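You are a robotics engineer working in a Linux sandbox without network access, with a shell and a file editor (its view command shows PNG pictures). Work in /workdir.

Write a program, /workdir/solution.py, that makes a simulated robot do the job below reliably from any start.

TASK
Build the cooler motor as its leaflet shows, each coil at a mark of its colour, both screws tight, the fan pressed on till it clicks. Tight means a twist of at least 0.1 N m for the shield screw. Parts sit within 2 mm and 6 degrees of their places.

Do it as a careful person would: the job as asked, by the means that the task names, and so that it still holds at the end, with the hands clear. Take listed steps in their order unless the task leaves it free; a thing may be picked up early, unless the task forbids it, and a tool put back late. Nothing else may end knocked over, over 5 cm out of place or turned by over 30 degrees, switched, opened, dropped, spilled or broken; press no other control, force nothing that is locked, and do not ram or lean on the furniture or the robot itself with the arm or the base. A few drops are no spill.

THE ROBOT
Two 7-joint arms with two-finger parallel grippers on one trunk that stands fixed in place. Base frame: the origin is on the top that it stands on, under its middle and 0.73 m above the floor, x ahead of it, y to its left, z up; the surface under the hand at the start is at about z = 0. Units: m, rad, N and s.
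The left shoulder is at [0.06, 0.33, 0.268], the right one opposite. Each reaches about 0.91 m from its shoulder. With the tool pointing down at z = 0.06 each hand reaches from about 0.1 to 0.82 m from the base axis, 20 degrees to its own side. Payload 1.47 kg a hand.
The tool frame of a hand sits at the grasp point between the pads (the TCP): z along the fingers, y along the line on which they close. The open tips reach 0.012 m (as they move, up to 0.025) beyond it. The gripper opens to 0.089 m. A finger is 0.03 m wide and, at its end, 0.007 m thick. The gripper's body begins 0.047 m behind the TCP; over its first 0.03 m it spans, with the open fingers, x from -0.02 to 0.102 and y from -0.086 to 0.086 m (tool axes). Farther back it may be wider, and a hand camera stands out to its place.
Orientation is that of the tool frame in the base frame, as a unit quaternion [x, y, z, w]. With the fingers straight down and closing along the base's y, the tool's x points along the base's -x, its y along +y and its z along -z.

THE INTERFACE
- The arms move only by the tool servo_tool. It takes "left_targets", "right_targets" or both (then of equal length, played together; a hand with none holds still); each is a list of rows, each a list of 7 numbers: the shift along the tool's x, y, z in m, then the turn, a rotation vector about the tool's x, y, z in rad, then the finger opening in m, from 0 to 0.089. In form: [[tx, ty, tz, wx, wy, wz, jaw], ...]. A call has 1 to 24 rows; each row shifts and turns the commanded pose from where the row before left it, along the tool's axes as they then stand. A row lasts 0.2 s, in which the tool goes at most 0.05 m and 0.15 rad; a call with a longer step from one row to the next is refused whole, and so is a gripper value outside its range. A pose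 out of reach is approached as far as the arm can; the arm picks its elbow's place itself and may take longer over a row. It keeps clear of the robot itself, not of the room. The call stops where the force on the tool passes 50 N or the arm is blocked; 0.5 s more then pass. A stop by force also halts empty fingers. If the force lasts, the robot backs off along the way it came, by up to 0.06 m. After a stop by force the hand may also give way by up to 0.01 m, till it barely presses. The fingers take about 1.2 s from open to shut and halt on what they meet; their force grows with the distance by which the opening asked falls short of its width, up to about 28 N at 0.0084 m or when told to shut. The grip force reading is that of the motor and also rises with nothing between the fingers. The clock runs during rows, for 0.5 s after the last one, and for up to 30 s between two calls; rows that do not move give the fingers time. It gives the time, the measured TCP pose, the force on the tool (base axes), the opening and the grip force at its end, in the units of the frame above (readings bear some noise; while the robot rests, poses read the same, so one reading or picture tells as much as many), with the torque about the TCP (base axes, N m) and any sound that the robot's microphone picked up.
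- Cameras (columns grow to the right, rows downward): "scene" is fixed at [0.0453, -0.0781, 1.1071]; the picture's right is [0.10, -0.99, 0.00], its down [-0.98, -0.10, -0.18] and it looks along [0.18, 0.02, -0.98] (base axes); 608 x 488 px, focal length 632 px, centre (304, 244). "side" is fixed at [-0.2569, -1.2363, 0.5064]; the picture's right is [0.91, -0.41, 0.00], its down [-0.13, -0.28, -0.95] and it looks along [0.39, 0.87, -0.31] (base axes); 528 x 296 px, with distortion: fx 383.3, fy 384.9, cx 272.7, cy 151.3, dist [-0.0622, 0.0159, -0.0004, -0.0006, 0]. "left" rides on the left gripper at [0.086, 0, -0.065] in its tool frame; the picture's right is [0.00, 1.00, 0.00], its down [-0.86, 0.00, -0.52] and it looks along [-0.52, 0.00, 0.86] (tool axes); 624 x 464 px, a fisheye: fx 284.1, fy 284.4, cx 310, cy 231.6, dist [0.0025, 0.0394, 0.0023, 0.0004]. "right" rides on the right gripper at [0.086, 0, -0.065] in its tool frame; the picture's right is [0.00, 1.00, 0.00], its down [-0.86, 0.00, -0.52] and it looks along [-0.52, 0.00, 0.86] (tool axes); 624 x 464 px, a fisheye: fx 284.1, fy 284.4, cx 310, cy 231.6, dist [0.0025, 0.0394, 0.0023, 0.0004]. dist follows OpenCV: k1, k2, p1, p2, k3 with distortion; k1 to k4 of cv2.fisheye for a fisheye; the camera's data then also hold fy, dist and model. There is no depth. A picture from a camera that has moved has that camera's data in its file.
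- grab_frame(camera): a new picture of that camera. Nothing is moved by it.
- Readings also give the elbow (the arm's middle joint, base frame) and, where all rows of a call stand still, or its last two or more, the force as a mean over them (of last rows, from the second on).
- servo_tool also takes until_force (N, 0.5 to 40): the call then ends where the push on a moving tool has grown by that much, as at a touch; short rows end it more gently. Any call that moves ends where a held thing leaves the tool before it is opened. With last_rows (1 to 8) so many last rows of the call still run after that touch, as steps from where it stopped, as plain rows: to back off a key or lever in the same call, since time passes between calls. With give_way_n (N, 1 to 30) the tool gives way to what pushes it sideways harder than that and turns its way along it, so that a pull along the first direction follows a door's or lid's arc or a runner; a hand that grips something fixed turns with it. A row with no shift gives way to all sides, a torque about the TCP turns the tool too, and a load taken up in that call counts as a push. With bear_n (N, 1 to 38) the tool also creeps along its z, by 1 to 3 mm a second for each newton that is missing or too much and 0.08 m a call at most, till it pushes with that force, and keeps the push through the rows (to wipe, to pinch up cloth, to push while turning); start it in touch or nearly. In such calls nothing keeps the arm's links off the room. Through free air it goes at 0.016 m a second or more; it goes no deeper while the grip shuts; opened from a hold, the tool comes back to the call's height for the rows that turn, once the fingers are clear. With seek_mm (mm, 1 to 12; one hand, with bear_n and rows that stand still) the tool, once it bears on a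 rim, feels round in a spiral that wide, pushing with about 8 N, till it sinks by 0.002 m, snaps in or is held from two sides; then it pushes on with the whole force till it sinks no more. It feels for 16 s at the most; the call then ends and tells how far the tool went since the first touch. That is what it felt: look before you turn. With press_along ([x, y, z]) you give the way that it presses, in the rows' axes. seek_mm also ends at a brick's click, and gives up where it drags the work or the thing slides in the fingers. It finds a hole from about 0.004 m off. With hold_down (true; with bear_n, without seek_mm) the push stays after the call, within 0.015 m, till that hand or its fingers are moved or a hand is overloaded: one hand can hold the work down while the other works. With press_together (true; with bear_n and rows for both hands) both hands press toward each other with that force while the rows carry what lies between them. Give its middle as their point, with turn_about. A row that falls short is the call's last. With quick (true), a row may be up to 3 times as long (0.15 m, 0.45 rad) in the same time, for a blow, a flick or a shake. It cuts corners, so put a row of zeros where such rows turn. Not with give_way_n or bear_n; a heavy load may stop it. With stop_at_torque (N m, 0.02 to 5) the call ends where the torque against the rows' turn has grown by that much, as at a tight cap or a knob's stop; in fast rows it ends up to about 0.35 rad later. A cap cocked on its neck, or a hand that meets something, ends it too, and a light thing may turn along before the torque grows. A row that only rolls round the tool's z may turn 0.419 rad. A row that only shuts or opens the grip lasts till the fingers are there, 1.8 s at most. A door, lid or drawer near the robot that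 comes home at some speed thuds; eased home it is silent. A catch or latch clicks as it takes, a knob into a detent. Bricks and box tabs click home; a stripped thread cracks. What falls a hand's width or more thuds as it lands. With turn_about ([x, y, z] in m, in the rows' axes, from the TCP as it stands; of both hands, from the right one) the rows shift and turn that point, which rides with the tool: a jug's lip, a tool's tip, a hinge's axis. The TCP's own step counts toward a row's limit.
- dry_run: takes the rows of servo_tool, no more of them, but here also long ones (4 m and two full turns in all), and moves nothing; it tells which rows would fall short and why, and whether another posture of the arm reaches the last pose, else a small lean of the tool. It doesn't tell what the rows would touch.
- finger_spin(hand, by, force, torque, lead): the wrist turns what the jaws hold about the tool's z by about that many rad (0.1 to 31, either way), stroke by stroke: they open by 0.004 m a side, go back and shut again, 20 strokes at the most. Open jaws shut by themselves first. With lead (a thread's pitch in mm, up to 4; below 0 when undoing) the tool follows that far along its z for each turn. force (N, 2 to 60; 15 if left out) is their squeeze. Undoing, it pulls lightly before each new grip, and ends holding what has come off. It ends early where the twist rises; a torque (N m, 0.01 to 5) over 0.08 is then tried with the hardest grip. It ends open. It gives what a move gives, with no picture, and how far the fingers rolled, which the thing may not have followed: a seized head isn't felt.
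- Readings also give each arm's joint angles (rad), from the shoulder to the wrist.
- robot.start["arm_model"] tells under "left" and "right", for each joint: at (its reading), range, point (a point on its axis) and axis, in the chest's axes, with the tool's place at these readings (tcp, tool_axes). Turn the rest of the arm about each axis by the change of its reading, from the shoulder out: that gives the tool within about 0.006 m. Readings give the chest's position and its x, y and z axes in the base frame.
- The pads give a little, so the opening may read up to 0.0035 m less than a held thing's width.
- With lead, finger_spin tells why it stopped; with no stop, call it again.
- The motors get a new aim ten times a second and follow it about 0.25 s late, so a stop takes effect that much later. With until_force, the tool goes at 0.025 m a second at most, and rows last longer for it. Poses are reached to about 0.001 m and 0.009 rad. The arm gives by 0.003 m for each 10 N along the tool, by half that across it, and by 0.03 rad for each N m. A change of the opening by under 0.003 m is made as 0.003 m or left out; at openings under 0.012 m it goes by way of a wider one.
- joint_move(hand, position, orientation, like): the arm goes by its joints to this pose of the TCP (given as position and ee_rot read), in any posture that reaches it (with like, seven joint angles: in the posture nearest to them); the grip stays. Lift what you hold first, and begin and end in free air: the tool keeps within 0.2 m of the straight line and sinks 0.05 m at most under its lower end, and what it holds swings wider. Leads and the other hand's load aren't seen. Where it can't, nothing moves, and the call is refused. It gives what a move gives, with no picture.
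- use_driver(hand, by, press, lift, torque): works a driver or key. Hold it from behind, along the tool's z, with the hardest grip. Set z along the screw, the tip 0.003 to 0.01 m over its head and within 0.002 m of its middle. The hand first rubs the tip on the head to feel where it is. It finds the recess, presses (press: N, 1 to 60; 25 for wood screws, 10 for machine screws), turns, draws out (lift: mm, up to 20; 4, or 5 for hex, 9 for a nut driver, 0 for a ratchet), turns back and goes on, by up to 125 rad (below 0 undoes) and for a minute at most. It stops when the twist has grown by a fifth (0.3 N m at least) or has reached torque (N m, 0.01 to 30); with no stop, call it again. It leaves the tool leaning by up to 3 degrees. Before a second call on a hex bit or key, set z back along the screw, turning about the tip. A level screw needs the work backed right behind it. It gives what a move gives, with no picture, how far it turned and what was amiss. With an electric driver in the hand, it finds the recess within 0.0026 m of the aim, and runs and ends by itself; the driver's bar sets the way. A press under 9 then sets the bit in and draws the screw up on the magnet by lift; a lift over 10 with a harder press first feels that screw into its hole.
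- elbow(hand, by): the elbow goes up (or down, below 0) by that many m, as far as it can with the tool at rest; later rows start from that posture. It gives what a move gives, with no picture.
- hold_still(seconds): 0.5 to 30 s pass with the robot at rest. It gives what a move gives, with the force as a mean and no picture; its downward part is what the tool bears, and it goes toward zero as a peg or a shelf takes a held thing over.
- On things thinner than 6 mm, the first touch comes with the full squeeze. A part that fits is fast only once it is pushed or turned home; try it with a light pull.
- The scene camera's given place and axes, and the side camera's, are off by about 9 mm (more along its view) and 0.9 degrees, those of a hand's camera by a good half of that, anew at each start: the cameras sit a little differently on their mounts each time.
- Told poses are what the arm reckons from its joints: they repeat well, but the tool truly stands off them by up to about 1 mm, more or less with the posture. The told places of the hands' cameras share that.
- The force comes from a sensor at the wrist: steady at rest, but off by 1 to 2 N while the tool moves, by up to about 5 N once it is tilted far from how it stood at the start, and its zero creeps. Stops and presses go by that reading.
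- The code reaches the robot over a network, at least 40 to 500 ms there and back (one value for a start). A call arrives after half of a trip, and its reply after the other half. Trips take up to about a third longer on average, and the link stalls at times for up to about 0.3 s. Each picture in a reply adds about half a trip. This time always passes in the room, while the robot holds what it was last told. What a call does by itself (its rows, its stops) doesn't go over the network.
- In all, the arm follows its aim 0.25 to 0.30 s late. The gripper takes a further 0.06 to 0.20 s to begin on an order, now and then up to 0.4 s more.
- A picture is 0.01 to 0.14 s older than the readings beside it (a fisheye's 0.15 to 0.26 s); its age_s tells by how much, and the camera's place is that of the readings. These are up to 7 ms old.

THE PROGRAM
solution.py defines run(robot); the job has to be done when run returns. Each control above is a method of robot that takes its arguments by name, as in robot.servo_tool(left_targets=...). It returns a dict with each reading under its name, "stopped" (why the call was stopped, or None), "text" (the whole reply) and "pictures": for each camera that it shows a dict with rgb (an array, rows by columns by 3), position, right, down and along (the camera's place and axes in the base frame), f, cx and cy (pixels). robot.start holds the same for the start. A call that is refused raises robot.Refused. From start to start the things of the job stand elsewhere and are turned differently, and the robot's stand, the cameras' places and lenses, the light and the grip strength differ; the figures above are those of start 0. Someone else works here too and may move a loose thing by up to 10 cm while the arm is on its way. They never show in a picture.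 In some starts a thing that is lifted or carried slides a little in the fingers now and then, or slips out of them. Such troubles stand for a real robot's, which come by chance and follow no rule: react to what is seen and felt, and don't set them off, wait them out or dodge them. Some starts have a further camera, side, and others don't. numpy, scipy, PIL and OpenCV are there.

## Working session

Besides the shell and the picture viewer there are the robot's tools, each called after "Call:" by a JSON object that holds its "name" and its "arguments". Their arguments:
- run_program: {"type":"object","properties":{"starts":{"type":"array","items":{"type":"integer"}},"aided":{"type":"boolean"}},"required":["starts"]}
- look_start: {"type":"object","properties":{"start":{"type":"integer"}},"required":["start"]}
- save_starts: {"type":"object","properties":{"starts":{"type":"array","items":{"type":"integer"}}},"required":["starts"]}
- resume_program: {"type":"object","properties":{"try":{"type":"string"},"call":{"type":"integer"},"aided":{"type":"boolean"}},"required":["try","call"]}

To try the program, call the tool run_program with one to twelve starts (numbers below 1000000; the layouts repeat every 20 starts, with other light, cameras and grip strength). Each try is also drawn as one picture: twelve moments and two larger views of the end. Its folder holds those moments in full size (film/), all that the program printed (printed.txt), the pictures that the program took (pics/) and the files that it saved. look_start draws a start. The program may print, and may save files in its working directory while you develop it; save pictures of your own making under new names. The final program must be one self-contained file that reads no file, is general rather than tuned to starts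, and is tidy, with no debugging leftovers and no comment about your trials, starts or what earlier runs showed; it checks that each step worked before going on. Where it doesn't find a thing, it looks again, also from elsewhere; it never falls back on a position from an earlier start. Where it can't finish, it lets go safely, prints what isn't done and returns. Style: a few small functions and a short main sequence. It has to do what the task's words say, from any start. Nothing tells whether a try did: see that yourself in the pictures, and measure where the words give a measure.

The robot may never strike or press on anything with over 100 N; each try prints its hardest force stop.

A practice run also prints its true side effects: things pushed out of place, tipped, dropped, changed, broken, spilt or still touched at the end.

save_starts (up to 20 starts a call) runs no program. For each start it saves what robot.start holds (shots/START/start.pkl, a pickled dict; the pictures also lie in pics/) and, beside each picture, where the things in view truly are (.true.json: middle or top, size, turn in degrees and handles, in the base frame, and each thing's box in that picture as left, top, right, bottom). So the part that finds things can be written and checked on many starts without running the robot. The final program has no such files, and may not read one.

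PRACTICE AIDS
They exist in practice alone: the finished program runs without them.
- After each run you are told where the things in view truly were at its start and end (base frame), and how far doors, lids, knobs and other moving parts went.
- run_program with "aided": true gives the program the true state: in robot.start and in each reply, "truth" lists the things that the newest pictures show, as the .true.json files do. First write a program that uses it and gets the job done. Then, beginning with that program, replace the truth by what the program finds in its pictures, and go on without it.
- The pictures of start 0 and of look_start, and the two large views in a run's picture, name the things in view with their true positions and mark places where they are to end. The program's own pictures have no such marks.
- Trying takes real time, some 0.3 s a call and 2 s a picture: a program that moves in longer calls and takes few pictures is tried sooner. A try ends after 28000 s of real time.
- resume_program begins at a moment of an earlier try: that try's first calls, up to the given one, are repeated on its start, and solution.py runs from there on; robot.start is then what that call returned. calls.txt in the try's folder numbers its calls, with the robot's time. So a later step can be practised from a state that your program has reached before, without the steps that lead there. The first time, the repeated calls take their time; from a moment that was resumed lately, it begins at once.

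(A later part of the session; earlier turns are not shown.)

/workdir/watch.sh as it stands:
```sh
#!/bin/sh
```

```bash
cd /workdir; cat src/f_moves.py
```

```text
# ---------------------------------------------------------------- getting about

SAFE_HEIGHT = 0.12


def raised(tool, outline, height=SAFE_HEIGHT):
    """The pose, lifted till the outline is that high."""
    return shift(z=max(height - (outline @ tool[2, :3]).min() - tool[2, 3], 0)) @ tool


def forearm_is_free(bench, arm, postures):
    pivots = arm.chain(np.array(postures))[1]
    line = np.linspace(pivots[:, 3], pivots[:, 4], 10).reshape(-1, 3)
    return all(clearance(thing.kind.solids, thing.at, line, 0.06) > 0.055 for thing in bench.of(LEAFLET) + bench.stands[:1])


def leeway(bench, arm, tools, gap):
    """For each pose: how far it keeps outside of what the robot forbids round the columns of its arms."""
    def distance(points, base):
        places = tools[:, :2, :3] @ np.transpose(points) + tools[:, :2, 3:]
        return np.linalg.norm(places - base[:2, None], axis=1).min(1)
    pads = [(-0.004, side * (gap / 2 + 0.003), 0.003) for side in (1, -1)]
    body = [(0, 0, 0), (0.07, 0, -0.08), (0, 0, -0.25)]
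    return np.minimum(distance(pads, arm.base + (0.016, 0, 0)) - 0.08, distance(body, bench.other(arm).base) - 0.215)


def best_tool(bench, arm, tools, gap, load=(), but=None, extra=0.0, margin=0.0003):
    """(cost, index) of the handiest of these poses that the arm reaches from above, its fingers `gap` apart,
    carrying the points `load`, and with that margin between the hand and all things."""
    tools, hand = np.array(tools), gripper_skin(round(gap / MM))
    outline, spare = np.array([*hand, *load]), leeway(bench, arm, tools, gap)
    lowest = (hand @ tools[:, 2, :3].T).min(0) + tools[:, 2, 3]
    usable = np.flatnonzero((tools[:, 2, 2] < -0.5) & (np.abs(tools[:, 2, 1]) < 0.24) & (lowest > -0.0015) & (spare > 0))
    best = np.inf, None
    if not len(usable):
        return best
    angles, costs = arm.postures([*tools[usable], *(raised(tool, outline) for tool in tools[usable])])
    low, high = np.split(angles, 2)
    costs = costs.reshape(2, -1).sum(0) + (extra + 10 * np.abs(tools[:, 2, 1]) + 300 * np.maximum(0.008 - spare, 0))[usable]
    costs[np.abs(low - high).max(1) > 1.5] = np.inf
    for row in np.argsort(costs):
        if costs[row] >= best[0]:
            break
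        room = bench.room(tools[usable[row]], hand, but)
        if room > margin and forearm_is_free(bench, arm, [low[row], high[row]]):
            best = min(best, (costs[row] + 0.004 / (room + 0.001), usable[row]))
    return best


def way_is_free(bench, arm, stops):
    """Whether the hand keeps clear of all things as the joints go evenly through these postures."""
    outline = arm.outline()[::3]
    margin = min(0.012, *(bench.room(tool, outline, arm.held) - 0.002 for tool in arm.chain(np.array(stops))[0][[0, -1]]))
    postures = np.concatenate([np.linspace(a, b, 14)[1:-1] for a, b in zip(stops, stops[1:])])
    return forearm_is_free(bench, arm, postures) and all(
        carried(tool, outline)[:, 2].min() > 0.05 and bench.room(tool, outline, arm.held) > margin
        for tool in arm.chain(postures)[0])


def lift(arm, height=SAFE_HEIGHT):
    way = raised(arm.aim, arm.outline(), height)[2, 3] - arm.aim[2, 3]
    if way > 0.003:
        arm.rise(way)


def swing(bench, arm, tool):
    """Lifts the hand and takes it to a pose in free air, if need be by a higher way nearer to its base."""
    for start, (share, height) in product((SAFE_HEIGHT, 0.25), ((None, 0), (1, 0.17), (0.85, 0.22), (0.7, 0.3), (1.2, 0.3))):
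        lift(arm, start)
        tools = [tool]
        if share:
            middle = arm.chain((arm.angles + arm.postures(tools)[0]) / 2)[0][0]
            middle[:2, 3] = arm.base[:2] + share * (middle[:2, 3] - arm.base[:2])
            tools.insert(0, raised(middle, arm.outline(), height))
        angles, costs = arm.postures(tools)
        if np.isfinite(costs).all() and way_is_free(bench, arm, [arm.angles, *angles]) and all(map(arm.jump, tools, angles)):
            return
    raise Trouble(f"the {arm.side} arm finds no way")


def park(bench, arm):
    """Takes the hand high up and out to its own side."""
    if not arm.parked:
        y = min(1.7 * arm.base[1], bench.area[1][1] + 0.05)
        swing(bench, arm, tool_down((0.32 if abs(y) < 0.5 else 0.24, y, 0.42), np.sign(y) * 30))
        arm.parked = True


def travel(bench, arm, tool):
    park(bench, bench.other(arm))
    swing(bench, arm, tool)


def look_over(bench, arm, tool, place):
    """Takes the hand above a pose, its camera as nearly over the place as still shows it; gives the view."""
    outline = arm.outline()
    high = raised(tool, outline, max(SAFE_HEIGHT, place[2] + 0.05))
    aside = (place - (high @ arm.mount)[:3, 3]) * (1, 1, 0)
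    tools = np.array([shift(*aside * share) @ high for share in (0, 0.2, 0.4, 0.7, 1)])
    (angles, costs), cameras = arm.postures(tools), tools @ arm.mount
    good = ((costs < costs[0] + 0.5) & (np.abs(angles - angles[0]).max(1) < 1) & (leeway(bench, arm, tools, arm.gap) > 0.004)
            & ((unit(place - cameras[:, :3, 3]) * cameras[:, :3, 2]).sum(1) > 0.84))
    travel(bench, arm, [high, *(tool for tool in tools[good] if bench.room(tool, outline, arm.held) > 0.015)][-1])
    return bench.look(arm)


def come_down(arm, tool):
    """Goes level to above the pose and warily down to it."""
    arm.slide(shift(z=max(arm.aim[2, 3] - tool[2, 3], 0)) @ tool)
    arm.slide(tool, force=5)


def viewpoints(arm, place, distance, pitches):
    """Tool poses from which the camera looks at the place."""
    ahead = carried(arm.mount, (0, 0, distance))
    tools = [tool_down((0, 0, 0), angle, pitch) for pitch in pitches for angle in turns(30)]
    return [shift(*(place - carried(tool, ahead))) @ tool for tool in tools]


def look_at(bench, places, distance):
    """Views of these places, each by the arm that gets there best."""
    hand, rounds, views = gripper_skin(round(OPEN / MM)), [], []
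    for place in places:
        options = []
        for arm in bench.arms:
            if not arm.held:
                tools = [raised(tool, hand) for tool in viewpoints(arm, place, distance, (22, 5, 40))]
                cost, index = best_tool(bench, arm, tools, OPEN, extra=np.repeat((0, 1, 1), 12), margin=0.025)
                options.append((cost + 0.3 * arm.parked + length(place - arm.base), arm, tools[index or 0]))
        rounds.append(min(options, key=lambda option: option[0]))
    for cost, arm, tool in sorted(rounds, key=lambda option: (option[1].parked, option[1].side)):
        if np.isfinite(cost):
            arm.grip(OPEN)
            try:
                travel(bench, arm, tool)
            except Trouble:
                continue
            views.append(bench.look(arm))
    return views


def grid(area, spacing):
    """Places that cover the area, row after row."""
    xs, ys = (low + (high - low) * (np.arange(count) + 0.5) / count
              for low, high in area for count in [round((high - low) / spacing)])
    return [np.array([x, y, 0.0]) for row, y in enumerate(ys) for x in xs[::-1 if row % 2 else 1]]


def calibrate(bench, arm):
    """Finds how the hand's camera truly sits, from the housing's marks seen from several sides."""
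    housing, hand = bench.part(HOUSING), arm.outline()
    marks = [(turn("z", angle) @ shift(MARK_RADIUS, 0, 0.0212))[:3, 3] for angle in turns(45)]
    tools = [tool @ shift(y=aside) for distance in (0.2, 0.27) for aside in (0, 0.04, -0.04)
             for tool in viewpoints(arm, housing.place, distance, (0, 20, 35))]
    angles, costs = arm.postures(tools)
    usable = [index for index in np.flatnonzero((costs < costs.min() + 1.5) & (leeway(bench, arm, np.array(tools), OPEN) > 0))
              if carried(tools[index], hand)[:, 2].min() > 0.11 and bench.room(tools[index], hand[::4]) > 0.025]
    traits = np.array([[*carried(inverse(tools[index]), housing.place) / 0.1, *tools[index][:2, 1]] for index in usable])
    chosen = [0]
    for _ in range(5):
        chosen.append(np.linalg.norm(traits[:, None] - traits[chosen], axis=2).min(1).argmax())
    views, seen = [], []
    for index in sorted((usable[number] for number in chosen), key=lambda index: angles[index, 6]):
        travel(bench, arm, tools[index])
        view = bench.look(arm)
        at = best_poses(HOUSING, [housing.at @ turn("z", angle) for angle in range(-12, 13, 4)], [view], 0.03)[0]
        for _ in range(2):
            at = refine(HOUSING, at, [view], (8, 8, 10, 1, 1, 4))[0]
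        views.append(view)
        seen.append(view.project(carried(at, marks)))

    def errors(guess):
        arm.offset[:] = guess[:6]
        at = nudged(housing.at, np.r_[guess[6:8], 0, 0, 0, guess[8]])
        return np.r_[np.ravel([view.project(carried(at, marks)) for view in views]) - np.ravel(seen), 30 * guess[:6]]

    fit = least_squares(errors, np.zeros(9), loss="soft_l1", f_scale=0.5, x_scale=0.01)
    misfit = np.median(np.abs(errors(fit.x)))
    note("calibrated", arm.side, fit.x.round(4), round(misfit, 2), np.abs(errors(fit.x)[:-6]).reshape(len(views), -1).mean(1).round(2))
    housing.at = nudged(housing.at, np.r_[fit.x[6:8], 0, 0, 0, fit.x[8]])
    if misfit > 1:
        raise Trouble(f"the {arm.side} camera's pictures disagree")
    return views


def persist(action, bench, *arguments, tries=3):
    """Repeats an action that runs into trouble, each time from a safe height."""
    for left in reversed(range(tries)):
        try:
            for arm in bench.arms:
                lift(arm)
            return action(bench, *arguments)
        except Trouble as trouble:
            print(f"{trouble}; trying again" if left else trouble)
            if not left:
                raise


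def read_marks(bench, views):
    """Notes which of the housing's marks are red and which yellow."""
    for angle in turns(45):
        mark = (bench.motor @ turn("z", angle) @ shift(MARK_RADIUS, 0, MARK_HEIGHT))[None, None, :3, 3]
        kind = max(bench.marks, key=lambda kind: sum(view.votes(kind.key, view.pixels(mark)) for view in views))
        bench.marks[kind].append(angle)


def survey(bench):
    """Finds the housing, measures the cameras on it and looks over the bench around it."""
    views = [bench.look(arm, bench.robot.start) for arm in bench.arms]
    bench.place_leaflet(views)
    bench.search([HOUSING], views, bench.area)
    if not bench.of(HOUSING):
        views = look_at(bench, grid(((0.2, 0.5), bench.area[1]), 0.3), 0.35)
        bench.place_leaflet(views)
        bench.search([HOUSING], views, bench.area)
    if not bench.of(HOUSING):
        raise Trouble("the housing is not to be seen")
    housing = bench.of(HOUSING)[0]
    housing.fitted = True
    bench.area = (-0.02, housing.place[0] + 0.3), (housing.place[1] - 0.56, housing.place[1] + 0.56)
    close = [view for arm in bench.arms for view in persist(calibrate, bench, arm)]
    read_marks(bench, close)
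    bench.place_leaflet(views + close)
    views = close + look_at(bench, grid(bench.area, 0.23), 0.28)
    bench.place_leaflet(views)
    bench.search(KINDS, views, bench.area)


def find(bench, kind):
    """The loose things of a kind. Looks for what has gone from its place, in ever wider rounds."""
    for gone in [thing for thing in bench.things if not thing.score]:
        bench.things.remove(gone)
        known, middle = len(bench.things), gone.place * (1, 1, 0)
        for reach, spacing in ((0.1, 0.1), (0.22, 0.15)):
            if len(bench.things) == known:
                views = look_at(bench, grid(square(middle, reach), spacing), 0.24)
                bench.search([gone.kind], views, square(middle, reach + 0.08), on_top=True)
        for thing in bench.things[known:]:
            thing.tried = gone.tried
    for spacing, distance in ((0.23, 0.3), (0.16, 0.22)):
        if all(thing.fitted for thing in bench.of(kind)):
            bench.search(KINDS, look_at(bench, grid(bench.area, spacing), distance), bench.area, on_top=spacing < 0.2)
    loose = [thing for thing in bench.of(kind) if not thing.fitted]
    if not loose:
        raise Trouble(f"no {kind.name} is to be seen")
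    return loose
```

```bash
cd /workdir; cat src/g_handling.py
```

```text
# ---------------------------------------------------------------- taking things and laying them down

def holds(height, width, depth, headings=(0,), leans=(0,), offsets=(0,), cost=0.0, frame=UPRIGHT, spare=SPARE):
    """Ways to pinch a thing at a height on its axis; that point lies `depth` behind the fingertips and
    one of the `offsets` beside the pads' middle (mm, degrees)."""
    return [Hold(frame @ shift(z=height * MM) @ turn("z", angle) @ turn("x", 180) @ turn("y", lean)
                 @ shift(offset * MM, 0, depth * MM - finger_reach(width * MM)), width * MM,
                 cost + min(abs(lean), 45) / 18 + abs(offset) / 14, min(width * MM + spare, OPEN))
            for angle, lean, offset in product(headings, leans, offsets)]


def corner_holds(height, width, headings=(0,)):
    """Holds by the lower corner of leaning fingers, or by the edge of upright ones."""
    return [hold for side, cost in ((1, 0.4), (-1, 0.9))
            for hold in holds(height, width, 2.5, headings, side * np.array((0, 12, 24, 35, 46)), [side * 11], cost)]


def far_holds(height, width):
    """Holds that get at a ring close to the arm's own column, which wide open fingers come nearer to."""
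    return holds(height, width, 1, (0, 7), [-35], [-8.5], 1.5, spare=OPEN)


ANY_LEAN, ANY_OFFSET = (-90, -65, -45, -33, -20, 0, 20, 33, 45, 65, 90), (0, -11, 11)
COIL_HOLDS = holds(16.5, 16.8, 3.4, (90, 270), frame=shift(x=-0.0011))
HOLDS = {  # these serve to fit the thing
    WASHER: holds(0, 26, 3.5) + corner_holds(0, 26) + holds(0, 26, 1.2, cost=2),
    BEARING: holds(2, 26, 3.5) + corner_holds(2.5, 26),
    RED_COIL: COIL_HOLDS, YELLOW_COIL: COIL_HOLDS,
    ROTOR: holds(13, 10, 6, leans=range(-45, 46, 15)) + holds(36, 8, 3, leans=both(45), cost=2),
    SPACER: holds(0, 16, 3.5) + corner_holds(1.5, 16),
    SHIELD: holds(10, 38, 3, turns(20, 180)) + corner_holds(11.5, 38, turns(60, 180)),
    SCREW: holds(10, 11, 3.3, leans=[-31], offsets=[11.3]),
    SLINGER: holds(0, 26, 2) + corner_holds(2, 26),
    FAN: holds(6, 24, 5, (0, 30)) + corner_holds(6, 24),
    DRIVER: holds(-14, 27.5, 10, leans=[90])}
COIL_SHIFTS = (holds(3, 26, 6, (90, 270), ANY_LEAN) + holds(3, 26, 6, (0, 180), ANY_LEAN, cost=1)
               + holds(0, 26, 3, turns(90), (-57, -33, 33, 57), both(10), cost=0.5)
               + holds(0, 40, 3, (0, 180), range(-135, 136, 15), cost=2, frame=turn("x", 90)))
SHIFTING_HOLDS = {  # these serve only to move it to a better spot
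    RED_COIL: COIL_SHIFTS, YELLOW_COIL: COIL_SHIFTS,
    BEARING: far_holds(1.5, 26), SPACER: far_holds(1, 16), SLINGER: far_holds(2.3, 26),
    SCREW: (holds(10, 11, 4, leans=both(81), offsets=ANY_OFFSET)
            + holds(10, 11, 3, leans=(-111, -51, 51, 111), offsets=both(11), cost=0.5)
            + holds(-4, 6, 2.5, leans=(-135, -81, 81, 135), offsets=both(11), cost=1.5)
            + holds(0, 24, 2, (0, 180), offsets=ANY_OFFSET, cost=3, frame=turn("x", 90))),
    DRIVER: holds(-14, 27.5, 10, leans=[-90]) + holds(-14, 27.5, 4, leans=(-115, -65, 65, 115), cost=2)}


def handiest(bench, arm, thing, poses, hold):
    """(cost, pose): the one of these poses of the thing, or of their twins, at which the arm best has that hold."""
    poses = [at @ twin for at in poses for twin in thing.kind.twins]
    tools = [at @ hold.tool for at in poses]
    again = [sum(np.abs(tool - tried).max() < 0.3 for tried in thing.tried) for tool in tools]
    load = carried(inverse(hold.tool), thing.kind.corners)
    cost, index = best_tool(bench, arm, tools, hold.opening, load, thing, extra=0.7 * np.array(again))
    return cost, poses[index or 0]


def best_move(bench, thing, start, goals, choice):
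    """(arm, hold, the twin of `start` to which the hold refers) for taking the thing to one of its goals,
    which are listed by arm; None if none of the holds in `choice` will do."""
    least, move = np.inf, None
    for hold, arm in product(sorted(choice, key=lambda hold: hold.cost), goals):
        if hold.cost + 0.3 < least:
            cost, twin = handiest(bench, arm, thing, [start], hold)
            cost += hold.cost + 0.2 * arm.parked
            if cost < least:
                cost += handiest(bench, arm, thing, goals[arm], hold)[0]
            if cost < least:
                least, move = cost, (arm, hold, twin)
    note("move", thing.kind.name, round(least, 1), move and (move[0].side, round(move[1].cost, 1)))
    return move


def where_to(bench, arm, poses):
    """The handiest of these poses for the held thing; None if the arm has it at none of them."""
    cost, at = handiest(bench, arm, arm.held, poses, arm.hold())
    return at if np.isfinite(cost) else None


def track_held(arm, view, freedom=None, kind=None):
    """Corrects the held thing's pose in the tool: it may have slid, and the driver may have swung between the pads."""
    freedom = freedom or ((0.3, 0.5, 1.5, 1, 3, 1) if arm.held.kind is DRIVER else (0.05, 0.4, 1, 0.3, 0.05, 1))
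    bare = View(view.picture, view.tool, arm.gap, arm.offset)
    at = refine(kind or arm.held.kind, view.tool @ arm.grasp, [bare], freedom, axes=view.tool[:3, :3])[0]
    note("held", arm.held.kind.name, (step_between(arm.grasp, inverse(view.tool) @ at) * (1e3, 1e3, 1e3, 57, 57, 57)).round(1))
    arm.held.at, arm.grasp = at, inverse(view.tool) @ at


def close_on(arm, thing, hold):
    arm.grip(0)
    note("gap", round(arm.gap * 1e3, 1), hold.width * 1e3)
    if not hold.width - 0.0045 < arm.gap < hold.width + 0.002:
        arm.grip(max(arm.gap, hold.width) + SPARE)
        raise Trouble(f"the fingers did not close on the {thing.kind.name} as they should")
    arm.held, arm.grasp = thing, inverse(hold.tool)
    arm.grasp[[0, 2], 3] = carried(inverse(arm.tool), thing.place)[[0, 2]]


def pick(bench, thing, arm, hold, twin):
    thing.at = twin
    thing.tried += (twin @ hold.tool,)
    arm.grip(hold.opening)
    views = [look_over(bench, arm, thing.at @ hold.tool, thing.place)]
    bench.confirm(thing, views)
    come_down(arm, raised(thing.at @ hold.tool, arm.outline(), thing.top + 0.02))
    bench.confirm(thing, views + [bench.look(arm)])
    tool = thing.at @ hold.tool
    if bench.room(tool, arm.outline(), thing) < 0:
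        raise Trouble(f"there is no room for the fingers at the {thing.kind.name}")
    arm.slide(raised(tool, arm.outline(), thing.top + 0.008), force=4)
    if arm.feel(tool, pace=0.002) > 0.0025:
        raise Trouble(f"the fingers met something at the {thing.kind.name}")
    close_on(arm, thing, hold)
    lift(arm)


def lay_down(bench, arm, at):
    """Sets the held thing on the bench in that pose."""
    thing = arm.held
    travel(bench, arm, raised(at @ inverse(arm.grasp), arm.outline()))
    track_held(arm, bench.look(arm))
    tool = at @ inverse(arm.grasp)
    arm.slide(raised(tool, arm.outline(), 0.06))
    arm.feel(shift(z=0.012) @ tool, pace=0.004)
    arm.feel(shift(z=-0.006) @ tool)
    if thing.kind.foot(thing.at) > 0.008:
        bench.stands.append(Thing(thing.kind, at, 1))
        raise Trouble(f"something is in the way of the {thing.kind.name}")
    arm.release()
    thing.at, thing.tried = at, ()
    lift(arm)


def free_poses(bench, thing, stances):
    """Spot by spot, the poses in which the thing would rest with room all round; first where both arms reach."""
    points = skin(thing.kind.solids, 0.015)
    for spot in sorted(grid(((0.15, 0.51), (-0.36, 0.36)), 0.06), key=lambda spot: length(spot - (0.33, 0, 0))):
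        choices = [thing.kind.poses(spot, 0, stance) for stance in stances]
        poses = [at for choice in choices for at in choice[::len(choice) // 13 + 1] if bench.room(at, points, thing) > 0.028]
        if poses:
            yield poses


def set_aside(bench, arm):
    for poses in free_poses(bench, arm.held, range(len(arm.held.kind.stances))):
        at = where_to(bench, arm, poses)
        if at is not None:
            return lay_down(bench, arm, at)
    raise Trouble(f"there is no spot for the {arm.held.kind.name}")


def way_aside(bench, thing, goals=None):
    """(move, poses) that take a thing to a free spot, if possible so that one more move takes it to a goal,
    or at least sets it upright."""
    kind, choice = thing.kind, HOLDS[thing.kind] + SHIFTING_HOLDS.get(thing.kind, [])

    def ready(at):
        return not goals or best_move(bench, thing, at, goals, HOLDS[kind])

    def rightable(at):
        return not goals or best_move(bench, thing, at, dict.fromkeys(bench.arms, kind.poses(at[:3, 3])[::2]), choice)

    for stance, helps in ((0, ready), (kind.stance_of(thing.at), rightable)):
        for poses in islice(free_poses(bench, thing, [stance]), 0, 12, 3):
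            if best_move(bench, thing, thing.at, dict.fromkeys(bench.arms, poses), choice):
                poses = list(filter(helps, poses))
                move = poses and best_move(bench, thing, thing.at, dict.fromkeys(bench.arms, poses), choice)
                if move:
                    return move, poses
    return None


def hindrance(bench, thing):
    """The loose neighbour without which a hand would get at the thing, if there is one."""
    for other in sorted(bench.near(thing.place, 0.15, thing), key=lambda other: apart(other.at, thing.at)):
        if other.kind in HOLDS and not other.fitted:
            score, other.score = other.score, 0.0
            way, other.score = way_aside(bench, thing), score
            if way:
                return other
    return None


def shift_over(bench, thing, goals):
    """Moves a thing to a better spot, or else what keeps the hands from it."""
    moved, way = thing, way_aside(bench, thing, goals) or way_aside(bench, thing)
    if not way:
        moved = hindrance(bench, thing)
        way = moved and way_aside(bench, moved)
    if not way:
        bench.lose(thing)
        raise Trouble(f"neither hand gets at the {thing.kind.name}")
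    (arm, hold, twin), poses = way
    pick(bench, moved, arm, hold, twin)
    at = where_to(bench, arm, poses)
    return set_aside(bench, arm) if at is None else lay_down(bench, arm, at)


def fetch(bench, kind, goals):
    """Takes a thing of that kind so that it can be brought to one of the goals; gives the arm that has it."""
    things = sorted(find(bench, kind), key=lambda thing: 0.1 * len(thing.tried) - bench.merit(thing))
    for _ in range(4):
        for thing in things:
            move = best_move(bench, thing, thing.at, goals, HOLDS[kind])
            if move:
                pick(bench, thing, *move)
                return move[0]
        shift_over(bench, things[0], goals)
    raise Trouble(f"the {kind.name} cannot be taken the right way")


def holder(bench):
    return next((arm for arm in bench.arms if arm.held), None)
```

```bash
cd /workdir; cat src/h_fitting.py src/i_driving.py src/z_main.py
```

```text
# ---------------------------------------------------------------- fitting the parts

GIVE = 0.001  # of the pads and the arm at a light touch


@dataclass
class Step:
    """A part's place in the motor (mm): the height of its middle, the height at which fingertips `gap` apart rest on
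    it, how far above its seat it is let go, and how hard it is pressed home (N)."""
    kind: Kind
    height: float
    felt: float
    gap: float = 0
    drop: float = 0.5
    force: float = 4

    def seats(self, bench):
        """The part's free seats, in the motor's frame."""
        radius, angles = ((COIL_RADIUS, bench.marks[self.kind]) if self.kind in bench.marks else
                          (LUG_RADIUS, (90, 270)) if self.kind is SCREW else (0, [0]))
        seats = [turn("z", angle) @ shift(radius, 0, self.height * MM) for angle in angles]
        fitted = [thing.place for thing in bench.of(self.kind) if thing.fitted]
        return [seat for seat in seats if all(length((bench.motor @ seat)[:3, 3] - place) > 0.01 for place in fitted)]


def motor_top(bench):
    return max(thing.top for thing in bench.things if thing.fitted)


def lower_in(arm, tool):
    """Lowers the held part till the tool is there, feeling round for the way where it sticks; True if it got there."""
    for _ in range(6):
        before = arm.tool[2, 3]
        arm.feel(shift(z=tool[2, 3] - 0.002 - arm.aim[2, 3]) @ arm.aim)
        note("left", round((arm.tool - tool)[2, 3] * 1e3, 1), ((arm.tool - tool)[:2, 3] * 1e3).round(1))
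        if arm.tool[2, 3] < tool[2, 3] + 0.0015:
            break
        if arm.tool[2, 3] > before - 0.001:
            if arm.tool[2, 3] < tool[2, 3] + 0.003:
                break
            reply = arm.bear(DOWN, 6, seek_mm=3)
            note("seek", reply["stopped"], ((arm.tool - tool)[:3, 3] * 1e3).round(1))
    return arm.tool[2, 3] < tool[2, 3] + 0.0045


def insert(bench, arm, step, seat):
    """Brings the held part over its seat and lowers it in."""
    def tool():
        return shift(z=step.drop * MM) @ bench.motor @ seat @ inverse(arm.grasp)

    views = [look_over(bench, arm, tool(), bench.lead.place)]
    for gap in (0.012, 0.004):
        bench.track_motor(views)
        track_held(arm, views[-1])
        come_down(arm, raised(tool(), arm.outline(), motor_top(bench) + gap))
        views += [bench.look(arm)] if len(views) < 2 else []
    arm.held.tried += (tool(),)
    if not lower_in(arm, tool()):
        lift(arm)
        name = arm.held.kind.name
        set_aside(bench, arm)
        raise Trouble(f"the {name} would not go in")


def press_home(bench, arm, step, place):
    """Presses on a part with the fingertips; gives how far it stands above its seat."""
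    tool = tool_down((*place[:2], step.felt * MM + finger_reach(step.gap * MM) - GIVE), heading(arm.aim[:3, 0]))
    clear = max(motor_top(bench), step.felt * MM) + 0.015
    lift(arm, clear)
    arm.slide(raised(tool, arm.outline(), clear))
    arm.grip(step.gap * MM)
    arm.feel(shift(z=0.008) @ tool, pace=0.003)
    for force in (3, max(step.force, 8)):
        arm.feel(shift(z=-0.004 - 0.0004 * force) @ tool, force, pace=0.0008)
        proud = arm.tool[2, 3] - tool[2, 3]
        note("proud", round(proud * 1e3, 1))
        if proud < 0.001 and force >= step.force - 1:
            break
    lift(arm, clear + 0.01)
    return proud


def take_back(bench, arm, thing, hold):
    """Takes a part out of the motor again."""
    tool = thing.at @ hold.tool
    arm.grip(hold.opening)
    come_down(arm, raised(tool, arm.outline(), max(motor_top(bench), thing.top) + 0.004))
    arm.feel(tool)
    close_on(arm, thing, hold)
    lift(arm)


def fit(bench, step):
    """Fits one part and checks by touch that it sits."""
    def goals():
        return [shift(z=step.drop * MM) @ bench.motor @ seat for seat in step.seats(bench)]

    arm = holder(bench) or fetch(bench, step.kind, dict.fromkeys(bench.arms, goals()))
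    thing, goal = arm.held, where_to(bench, arm, goals())
    if goal is None:
        set_aside(bench, arm)
        raise Trouble(f"the {step.kind.name} has to be taken another way")
    seat = inverse(bench.motor) @ shift(z=-step.drop * MM) @ goal
    insert(bench, arm, step, seat)
    hold = arm.hold()
    arm.release()
    thing.at = bench.motor @ seat
    proud = press_home(bench, arm, step, thing.place)
    if not -0.0025 < proud < 0.002:
        thing.at, thing.score = shift(z=proud) @ thing.at, 0.0
        if proud > 0:
            take_back(bench, arm, thing, hold)
            thing.score = 1.0
        raise Trouble(f"the {step.kind.name} stands {proud / MM:.1f} mm off its seat")
    if step.kind is SHIELD:
        arm.grip(0.05)
        at = bench.track(thing, [bench.look(arm)], (1.5, 1.5, 0.1, 0.01, 0.01, 3))
        if at is None or length(step_between(thing.at, at)[3:]) > 0.03:
            raise Trouble("the shield's lugs are not over the screw holes")
        thing.at = at
    thing.fitted = True


# ---------------------------------------------------------------- the screwdriver

SIDE_HOLD, END_HOLD = HOLDS[DRIVER][0], holds(-60, 32, 13, leans=(180,))[0]
TIP, TIGHT_HEAD = np.array([0, 0, 0.102]), 0.054


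def meeting(arm):
    """The driver's pose for passing it between this arm, which has it from the side, and the other."""
    side = np.sign(arm.base[1])
    return tool_down((0.33, side * 0.11, 0.22), side * 90, -45) @ inverse(SIDE_HOLD.tool)


def from_behind(arm):
    """Whether the arm holds the driver along its fingers."""
    return arm.grasp[2, 2] > 0.7


def hand_over(bench, giver):
    """Passes the driver to the other hand, which takes it from the side if the giver has it from behind, and back."""
    taker, thing, back = bench.other(giver), giver.held, from_behind(giver)
    at = meeting(taker if back else giver)
    behind = max((at @ twin @ END_HOLD.tool for twin in DRIVER.twins), key=lambda tool: tool[0, 0])
    given, taken = (behind, at @ SIDE_HOLD.tool)[::1 if back else -1]
    hold = SIDE_HOLD if back else END_HOLD
    travel(bench, giver, given)
    track_held(giver, bench.look(giver), (3, 3, 3, 3, 3, 0.01) if back else (2, 0.3, 2, 1, 4, 1))
    giver.slide(DRIVER.nearest_twin(at, thing.at) @ inverse(giver.grasp))
    taker.grip(hold.width + 0.025)
    swing(bench, taker, taken @ shift(z=-0.1))
    try:
        giver.rows([np.zeros(6)])
        taker.slide(taken, force=5)
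        thing.at = taken @ inverse(hold.tool)
        close_on(taker, thing, hold)
    except Trouble:
        taker.slide(taken @ shift(z=-0.1))
        raise
    giver.held = None
    giver.grip(0.06)
    giver.slide(giver.aim @ shift(z=-0.1))
    return taker


def tip_over(bench, arm, place, tip):
    """(cost, pose) of the handiest upright tool pose that has the point `tip` of the tool at that place."""
    tools = [tool_down(place, angle) @ shift(*-tip) for angle in turns(20)]
    cost, index = best_tool(bench, arm, tools, END_HOLD.width, [tip], arm.held)
    return cost, tools[index or 0]


def take_driver(bench):
    """Gets the driver into a hand that reaches both screws, held from behind; gives that arm."""
    arm = holder(bench)
    if arm and from_behind(arm):
        return arm
    tip = carried(inverse(END_HOLD.tool), TIP)
    costs = {arm: max(tip_over(bench, arm, screw.place, tip)[0] for screw in bench.of(SCREW)) for arm in bench.arms}
    goals = {giver: [meeting(giver)] for giver in bench.arms if costs[bench.other(giver)] < min(costs.values()) + 1.5}
    if not goals:
        raise Trouble("neither hand reaches the screws with the driver")
    if arm and (arm not in goals or where_to(bench, arm, goals[arm]) is None):
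        set_aside(bench, arm)
    return hand_over(bench, holder(bench) or fetch(bench, DRIVER, goals))


def tip_of(arm, tool):
    return carried(tool @ arm.grasp, TIP)


def gauge(bench, arm, screw):
    """Measures the driver in the hand: its length by touching the bench near the screw, its tip by sight."""
    spots = sorted(grid(square(screw.place, 0.16), 0.04), key=lambda spot: length(spot - screw.place))
    for spot in (spot for spot in spots if bench.room(shift(*spot), level_shifts(0.01, 3), arm.held) > 0.025):
        cost, tool = tip_over(bench, arm, spot, tip_of(arm, np.eye(4)))
        if cost < 4:
            break
    travel(bench, arm, raised(tool, arm.outline()))
    come_down(arm, shift(z=0.025) @ tool)
    if arm.feel(shift(z=-0.02) @ tool) < 0.002:
        raise Trouble("the driver's tip did not meet the bench")
    note("driver longer by", round(tip_of(arm, arm.tool)[2] * 1e3, 1))
    arm.grasp = shift(z=tip_of(arm, arm.tool)[2]) @ arm.grasp
    arm.rise(0.03)
    view = bench.look(arm)
    for kind, freedom in ((DRIVER, 3), (DRIVER, 3), (BIT, 0.3)):
        track_held(arm, view, (1.5, 1.5, 0.01, freedom, freedom, 0.01), kind)


def aim(bench, arm, screw):
    """Sets the driver's tip just over the screw's head; gives the height at which it touched the head."""
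    gauge(bench, arm, screw)
    tool = tip_over(bench, arm, screw.place, tip_of(arm, np.eye(4)))[1]
    views = [look_over(bench, arm, tool, bench.lead.place)]
    bench.track_motor(views)
    come_down(arm, shift(z=0.035) @ tool)
    views.append(bench.look(arm))
    bench.track_motor(views)
    for height in (0.02, 0.016):
        arm.slide(shift(*screw.place + (0, 0, height) - tip_of(arm, views[-1].tool)) @ arm.aim, force=3)
        views.append(bench.look(arm))
    if arm.feel(shift(*screw.place - tip_of(arm, views[-1].tool)) @ arm.aim) < 0.001:
        raise Trouble("the driver missed the screw")
    touched = tip_of(arm, arm.tool)[2]
    note("touched", (tip_of(arm, arm.tool) * 1e3).round(1), (screw.place * 1e3).round(1))
    arm.rise(0.007)
    return touched


def tighten(bench, screw):
    """Drives a screw till the twist has grown, and checks that its head is down."""
    arm = take_driver(bench)
    aim(bench, arm, screw)
    for _ in range(8):
        stop = arm.read(bench.robot.use_driver(hand=arm.side, by=100, press=10, lift=4, torque=0.2))["stopped"]
        arm.aim = arm.tool
        note("driven", stop)
        if stop:
            break
    if "twist has grown" not in (stop or ""):
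        raise Trouble(f"the screw is not tight yet ({stop})")
    if aim(bench, arm, screw) > TIGHT_HEAD + 0.001:
        raise Trouble("the screw's head is not down")


def return_driver(bench, home):
    """Lays the driver back where it lay."""
    poses = [shift(*aside) @ nudged(home, np.array([0, 0, 0, 0, 0, angle]))
             for aside in level_shifts(0.012, 2) for angle in (-0.15, 0, 0.15)]
    arm = holder(bench)
    if arm and from_behind(arm):
        arm = hand_over(bench, arm)
    if arm and where_to(bench, arm, poses) is None:
        set_aside(bench, arm)
    arm = holder(bench) or fetch(bench, DRIVER, dict.fromkeys(bench.arms, poses))
    at = where_to(bench, arm, poses)
    if at is None:
        raise Trouble("the driver has to be taken another way")
    lay_down(bench, arm, at)


# ---------------------------------------------------------------- the job

BEFORE_SCREWING = [Step(WASHER, 6, 10, drop=9.5), Step(BEARING, 11, 15, drop=1.2),
                   *[Step(kind, 30, 50, drop=7.5) for kind in (RED_COIL, YELLOW_COIL) for _ in range(4)],
                   Step(ROTOR, 49.2, 91.5), Step(SPACER, 48.5, 53, gap=13), Step(BEARING, 57, 61, gap=14),
                   Step(SHIELD, 55, 68, gap=18), Step(SCREW, 48, 60, drop=1.5), Step(SCREW, 48, 60, drop=1.5)]
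AFTER_SCREWING = [Step(SLINGER, 71, 74, gap=14), Step(FAN, 86, 96, force=40)]


def screw_down(bench):
    home = persist(find, bench, DRIVER)[0].at
    for screw in bench.of(SCREW):
        persist(tighten, bench, screw, tries=8)
    persist(return_driver, bench, home, tries=6)


def clear_away(bench):
    """Lays down what is still held and takes both hands out of the way."""
    for arm in bench.arms:
        if arm.held:
            set_aside(bench, arm)
    for arm in bench.arms:
        park(bench, arm)


def run(robot):
    bench = Bench(robot)
    jobs = ([("finding the parts", survey, 1, ())] + [(step.kind.name, fit, 8, [step]) for step in BEFORE_SCREWING]
            + [("tightening the screws", screw_down, 1, ())] + [(step.kind.name, fit, 8, [step]) for step in AFTER_SCREWING])
    with suppress(Trouble):
        while jobs:
            name, action, tries, arguments = jobs[0]
            note("=====", name)
            persist(action, bench, *arguments, tries=tries)
            jobs.pop(0)
    with suppress(Trouble):
        persist(clear_away, bench)
    print("Not done: " + ", ".join(job[0] for job in jobs) if jobs else "The motor is built.")
```

```bash
cd /workdir; cat xdev.py mk.sh build.sh t39.py t36.py t22.py lg.py watch.sh
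```

```text
# ---- development harness
import pickle, time, os, copy, traceback, builtins
np.set_printoptions(precision=4,suppress=True,linewidth=200)
LOG=open('log.txt','w'); SN=[]; RB=None
def note(*w): builtins.print(f'{RB.n:4d}',*w,file=LOG,flush=True)
class Stop(Exception): pass
TROUBLES=[]; MAXT=14
def print(*w):
    note('!!',*w); builtins.print(RB.n,*w); TROUBLES.append(w)
    if len(TROUBLES)>=MAXT or 'to be seen' in w[0]: raise Stop
class Proxy:
    def __init__(s,robot): s.r=robot; s.start=robot.start; s.Refused=robot.Refused; s.n=0; s.truth=robot.start.get('truth'); s.t=0
    def __getattr__(s,name):
        f=getattr(s.r,name)
        def g(**k):
            s.n+=1
            try: r=f(**k)
            except s.Refused as e: s.n-=1; note('REFUSED',name,k.get('hand'),np.round(k.get('position',0),3),np.round(k.get('orientation',0),2),np.round(k.get('like',0),2),str(e)[:150]); raise
            s.truth=r.get('truth',s.truth); s.t=r.get('t',s.t)
            x=[l[:150] for l in r['text'].split('\n') if l and not l.startswith(('t:','left_','right_','chest','truth','picture','stops so far')) and 'joints allow' not in l]
            if x and name!='grab_frame':
                h='left' if 'left_targets' in k or k.get('hand')=='left' else 'right'
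                note('   .',name,h[0],x,np.round(r[h+'_ft_force'],1))
            return r
        return g
def snap(view,kind,at,tag,n=160):
    p=Patch(view,at[:3,3],1.25*kind.radius+0.006,n); im=np.clip(255*(np.maximum(p.rgb,0)/255)**(1/1.4),0,255).astype(np.uint8)
    f=kind.regions[p.draw(kind.solids,at)[1]]; e=(f!=np.roll(f,1,0))|(f!=np.roll(f,1,1)); im[e]=(im[e]*0.55+np.array([0,255,0])*0.45)
    im[~p.free]=im[~p.free]*0.75+np.array([0,0,50]); im=np.ascontiguousarray(im[::-1,::-1]); cv2.putText(im,f'{RB.n} {tag}',(2,11),0,0.4,(255,255,0),1); SN.append(im)
KN={'washer':WASHER,'bearing':BEARING,'red pole':RED_COIL,'yellow pole':YELLOW_COIL,'rotor spacer':SPACER,'cage rotor':ROTOR,'motor shield':SHIELD,'shield screw':SCREW,'slinger':SLINGER,'fan':FAN,'screwdriver':DRIVER,'frame':HOUSING}
def tru(thing):
    c=[t for t in RB.truth or [] if next((k for n,k in KN.items() if n in t['name']),None) is thing.kind]
    if c:
        t=min(c,key=lambda t:length(thing.place-t['centre'])); note('      true-est',((t['centre']-thing.place)*1e3).round(1),'yaw',t['yaw'],round(heading(thing.at[:3,0])),'tilt',t['tilt'])
VIEWS=[]
def keep(view,tag,things=()):
    pic=dict(view.picture); pic['rgb']=cv2.imencode('.jpg',pic['rgb'],[1,97,cv2.IMWRITE_JPEG_SAMPLING_FACTOR,cv2.IMWRITE_JPEG_SAMPLING_FACTOR_444])[1]; VIEWS.append((RB.n,tag,pic,view.tool,view.offset.copy(),np.packbits(view.free>0),[(t.kind.name,t.at.copy(),t.score,t.fitted) for t in things]))
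def wrap():
    global track_held
    c,t,h,l=Bench.confirm,Bench.track,track_held,Bench.look
    def confirm(s,thing,views):
        try: c(s,thing,views)
        finally: snap(views[-1],thing.kind,thing.at,'conf'); tru(thing)
    def track(s,thing,views,fr):
        at=t(s,thing,views,fr); snap(views[-1],thing.kind,thing.at if at is None else at,'trk' if at is not None else 'LOST'); tru(thing); return at
    def held(arm,view,*a,**k):
        h(arm,view,*a,**k); snap(View(view.picture,view.tool,arm.gap,arm.offset),arm.held.kind,arm.held.at,'held'); tru(arm.held)
    def look(s,arm,reply=None):
        v=l(s,arm,reply)
        if KEEP: keep(v,arm.side,s.things)
        return v
    Bench.confirm,Bench.track,track_held,Bench.look=confirm,track,held,look
def save_state(B,jobs_done):
    st=dict(n=RB.n,done=jobs_done,things=[(t.kind.name,t.at,t.score,t.fitted,t.tried) for t in B.things],area=B.area,marks={k.name:v for k,v in B.marks.items()},
      arms=[{k:v for k,v in a.__dict__.items() if k not in('robot','held')} for a in B.arms],held=[a.held and B.things.index(a.held) for a in B.arms])
    STATES.append(copy.deepcopy(st))
def load_state(B,st):
    K={k.name:k for k in KINDS+(LEAFLET,)}; B.things=[Thing(K[n],*r) for n,*r in st['things']]; B.area=st['area']; B.marks={K[n]:v for n,v in st['marks'].items()}
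    for a,d,h in zip(B.arms,st['arms'],st['held']): a.__dict__.update(d); a.held=None if h is None else B.things[h]
    RB.n=st['n']
STATES=[]; RESUME=None; STOP=99; KEEP=True
real_run=run
def run(robot):
    global RB,persist,Bench
    RB=Proxy(robot); wrap(); p=persist; t0=time.time(); count=[0]; st=None
    if RESUME:
        d,k=RESUME; st=next(s for s in pickle.load(open(f'/workdir/runs/{d}/states.pkl','rb')) if s['done']==k)
        RB.start=pickle.load(open(f"/workdir/shots/{int(d.split('start')[1])%40}/start.pkl",'rb'))
    def top(action,bench,*a,**k):
        if action in (survey,fit,screw_down):
            i=count[0]; count[0]+=1
            if st and i<st['done']: return
            if st and i==st['done']: load_state(bench,st)
            save_state(bench,i); note('===== job',i,'t',RB.t,'real',round(time.time()-t0),'cpu',round(time.process_time()))
            if i>=STOP: raise Stop
        r=p(action,bench,*a,**k)
        if action is survey:
            for t in bench.things: note(t.kind.name,t.place,round(heading(t.at[:3,0])),round(t.at[2,2],2),round(t.score,2))
            note(bench.marks.values())
        return r
    persist=top
    try: real_run(RB)
    except Stop: pass
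    except Exception: builtins.print(traceback.format_exc()[-1500:])
    finally:
        pickle.dump(STATES,open('states.pkl','wb'))
        pickle.dump(VIEWS,open('views.pkl','wb'))
        for k in range(0,len(SN),63):
            part=SN[k:k+63]; part+=[np.zeros_like(SN[0])]*(-len(part)%9)
            cv2.imwrite(f'snap{k//63}.jpg',np.vstack([np.hstack(part[i:i+9]) for i in range(0,len(part),9)])[...,::-1])
        builtins.print('calls',RB.n,'t',RB.t,'real',round(time.time()-t0))
#!/bin/sh
# mk.sh ["python settings"]  -> development solution.py
cd /workdir; ./build.sh; cat lib.py xdev.py > solution.py; echo "$1" >> solution.py; python -m pyflakes solution.py 2>/dev/null | grep -v redefinition; python -c "import ast;ast.parse(open('solution.py').read())"
#!/bin/sh
cd /workdir; cat src/[a-z]_*.py > lib.py
# planner check for fallen things: t39.py kind stance count
from t21 import *
def fpick(B,th,arm,hold,twin):
    th.at=twin; arm.held=th; arm.grasp=inverse(hold.tool); arm.gap=hold.width-.0005
    tool=twin@hold.tool; out.append(f'<{arm.side[0]}{hold.width*1e3:.0f}/{np.degrees(np.arccos(min(1,-tool[2,2]))):.0f}')
def flay(B,arm,at):
    arm.held.at=at; arm.held=None; out.append(f'z{at[2,2]:.1f}>')
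lib.pick=fpick; lib.lay_down=flay
kind=KK[sys.argv[1]]; rng=np.random.default_rng(1); st=next(s for s in BEFORE_SCREWING+AFTER_SCREWING if s.kind is kind)
for stance in map(int,sys.argv[2].split(',')):
  for i in range(int(sys.argv[3])):
    B,H=truth_bench(int(rng.integers(20))); c=B.of(kind)
    if not c: continue
    th=c[rng.integers(len(c))]; B.things=[t for t in B.things if t.kind is not kind or t is th]; p0=th.place.copy()
    for _ in range(50):
        th.at=kind.resting(shift(*(p0[:2]+rng.normal(0,.025,2)))@turn('z',rng.uniform(0,360))@kind.stances[stance][0])
        if B.room(th.at,kind.corners,th)>.003: break
    p=th.place[:2].round(2); r=min(length(th.place[:2]-a.base[:2]) for a in B.arms); out=[]; t0=time.time()
    try: fetch(B,kind,dict.fromkeys(B.arms,[shift(z=st.drop*MM)@B.motor@s for s in st.seats(B)]))
    except Trouble as e: out.append('FAIL '+str(e)[:12])
    print(stance,p,f'r{r:.2f}',' '.join(out),f'{time.time()-t0:.0f}s',flush=True)
from t21 import *
def why(B,th,choice):
    for hold in choice:
        for arm in B.arms:
            tools=np.array([th.at@tw@hold.tool for tw in th.kind.twins]); hand=gripper_skin(round(hold.opening*1e3))
            spare=leeway(B,arm,tools,hold.opening); lowest=(hand@tools[:,2,:3].T).min(0)+tools[:,2,3]
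            ok=(tools[:,2,2]<-.5)&(np.abs(tools[:,2,1])<.24)
            idx=np.flatnonzero(ok)
            if not len(idx): continue
            cost=arm.postures(tools[idx])[1]; hi=arm.postures([raised(t,hand) for t in tools[idx]])[1]
            rows=[(min(lowest[i]+.0015,spare[i],B.room(tools[i],hand,th)),i,c,h) for i,c,h in zip(idx,cost,hi) if np.isfinite(c)]
            if rows:
                m,i,c,h=max(rows); t=tools[i]
                print(arm.side[0],f'cost{hold.cost:.1f} low{lowest[i]*1e3:.1f} spare{spare[i]*1e3:.1f} room{B.room(t,hand,th)*1e3:.1f} c{c:.1f} h{h:.1f} z{t[:3,2].round(2)} cam{heading(t[:3,0]):.0f}',forearm_is_free(B,arm,arm.postures([t])[0]))
if __name__=='__main__':
    B,H=truth_bench(7); th=[t for t in B.of(SCREW) if t.place[0]>.55][0]
    why(B,th,HOLDS[SCREW]+SHIFTING_HOLDS[SCREW])
    B,H=truth_bench(18); th=B.of(SPACER)[0]
    why(B,th,HOLDS[SPACER]+SHIFTING_HOLDS[SPACER])
from t21 import *
def fpick(B,th,arm,hold,twin):
    th.at=twin; arm.held=th; arm.grasp=inverse(hold.tool); arm.gap=hold.width-.0005
    tool=twin@hold.tool; out.append(f'<{arm.side[0]} c{hold.cost:.0f} tilt{np.degrees(np.arccos(min(1,-tool[2,2]))):.0f} room{B.room(tool,gripper_skin(round(hold.opening*1e3)),th)*1e3:.0f}')
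def flay(B,arm,at):
    arm.held.at=at; arm.held=None; out.append(f'{at[:2,3].round(2).tolist()} z{at[2,2]:.1f}>')
lib.pick=fpick; lib.lay_down=flay
for n in range(int(sys.argv[1]),int(sys.argv[2])):
    B,H=truth_bench(n); res=[]; t0=time.time()
    for st in BEFORE_SCREWING+AFTER_SCREWING:
        th=next((t for t in B.of(st.kind) if not t.fitted),None)
        if not th: continue
        seats=st.seats(B); goals=[shift(z=st.drop*MM)@B.motor@s for s in seats]; out=[]; p0=[t.place[:2].round(2).tolist() for t in B.of(st.kind) if not t.fitted][0]
        try:
            arm=fetch(B,st.kind,dict.fromkeys(B.arms,goals)); th=arm.held; at=where_to(B,arm,goals); arm.held=None
            th.at=shift(z=-st.drop*MM)@at
        except Trouble as e:
            out.append(str(e)); th.at=B.motor@seats[0]; th.score=1
        th.fitted=True
        if len(out)>1 or '<' not in out[0]: res.append(f'{st.kind.name} {p0} '+' '.join(out))
    print(n,round(time.time()-t0),' | '.join(res),flush=True)
import sys,re
d=sys.argv[1]; a=int(sys.argv[2]) if len(sys.argv)>2 else 0; b=int(sys.argv[3]) if len(sys.argv)>3 else 9999; skip=sys.argv[4] if len(sys.argv)>4 else '^$'
last=None
for l in open(f'runs/{d}/log.txt'):
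    try: n=int(l[:4])
    except: continue
    l=re.sub(r"'stops so far[^']*'(, )?",'',l)
    if re.search(r'\. \w+ \w \[\] ',l) or re.search('===== [a-z ]*$',l): continue
    if not a<=n<=b or re.search(skip,l): continue
    l=re.sub(r'\["stopped in row (\d+) \(\w+ hand\): the force on the tool changed.*?"\]',r'touch@\1',l.rstrip()); l=re.sub(r' +',' ',l).replace('[ ','[').replace(' ]',']')
    if 'true-est' in l: print(' |',l.split('true-est')[1].strip(),end=''); continue
    l=l.replace('the commanded pose is now the measured one','').replace('(the readings are from after the stop)','').replace('np.float64','').replace(' hand): the force on the tool passed its limit at',')').replace('stopped in row','row').replace('it sank and bears again, or is held from two sides','sank')
    key=l.split(' ')[:4]
    if 'move' in key and key[:3]==last: continue
    last=key[:3]; print('\n'+l.strip()[:170],end='')
print()
#!/bin/sh
```

```bash
cd /workdir; cat t21.py | head -50; ./build.sh; timeout 300 python t22.py 16 17 2>&1 | cut -c1-400 | head
```

```text
from dev import *
import lib,sys
lib.note=lambda *a: None
import os
FLIP=int(os.environ.get('FLIP',180))
def truth_bench(n):
    B=Bench(Fake(n)); T=all_truth(n); w=next(t for t in T if 'washer' in t['name']); H=np.array([w['centre'][0]+.115,w['centre'][1]+.182,0])
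    B.things=[Thing(HOUSING,shift(*H)@shift(z=.021),1,True),Thing(LEAFLET,shift(*H)@shift(.274,0,.132),1),Thing(BLOCK,shift(*H)@shift(.09,-.24,.0075),1),Thing(RAIL,shift(*H)@shift(-.115,-.245,.004),1)]
    for t in T:
        k=kind_of(t)
        if k in (HOUSING,LEAFLET): continue
        at=true_pose(t)
        if k is SCREW: at=k.resting(shift(*t['centre'])@turn('z',t['yaw']+FLIP)@k.stances[0][0])
        if k is ROTOR and t['tilt']>10: at=k.resting(shift(*t['centre'])@turn('z',t['yaw'])@turn('y',t['tilt']))
        B.things.append(Thing(k,at,1))
    B.marks={RED_COIL:[0,90,180,270],YELLOW_COIL:[45,135,225,315]}
    for a in B.arms: B.look(a,B.robot.start)
    return B,H
if __name__=='__main__':
  for n in range(int(sys.argv[1]),int(sys.argv[2])):
    B,H=truth_bench(n); out=[]; t0=time.time()
    for st in BEFORE_SCREWING+AFTER_SCREWING:
        th=next((t for t in B.of(st.kind) if not t.fitted),None)
        if not th: out.append(st.kind.name[:3]+':-'); continue
        seats=st.seats(B); goals=[shift(z=st.drop*MM)@B.motor@s for s in seats]; log=[]; lib.note=lambda *a: log.append(a)
        mv=best_move(B,th,th.at,dict.fromkeys(B.arms,goals),HOLDS[st.kind])
        if mv:
            c,at=handiest(B,mv[0],th,goals,mv[1]); th.at=shift(z=-st.drop*MM)@at
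            out.append(f"{st.kind.name[:3]}:{mv[0].side[0]}{log[0][2]}"+(f"/{mv[1].cost:.0f}" if mv[1].cost else ''))
        else:
            out.append(f"{st.kind.name[:3]}:NONE{th.place[:2].round(2).tolist()}"); th.at=B.motor@seats[0]
        th.fitted=True
    print(n,H[:2].round(2),round(time.time()-t0),' '.join(out),flush=True)
16 33 red coil [0.18, 0.33] <l c3 tilt33 room29 [0.3, 0.03] z1.0> <l c0 tilt0 room30 | yellow coil [0.16, 0.26] <l c3 tilt33 room30 [0.3, 0.03] z1.0> <l c0 tilt0 room30 | screw [0.32, -0.24] <l c2 tilt0 room30 [0.36, 0.03] z0.2> <r c3 tilt50 room30
```

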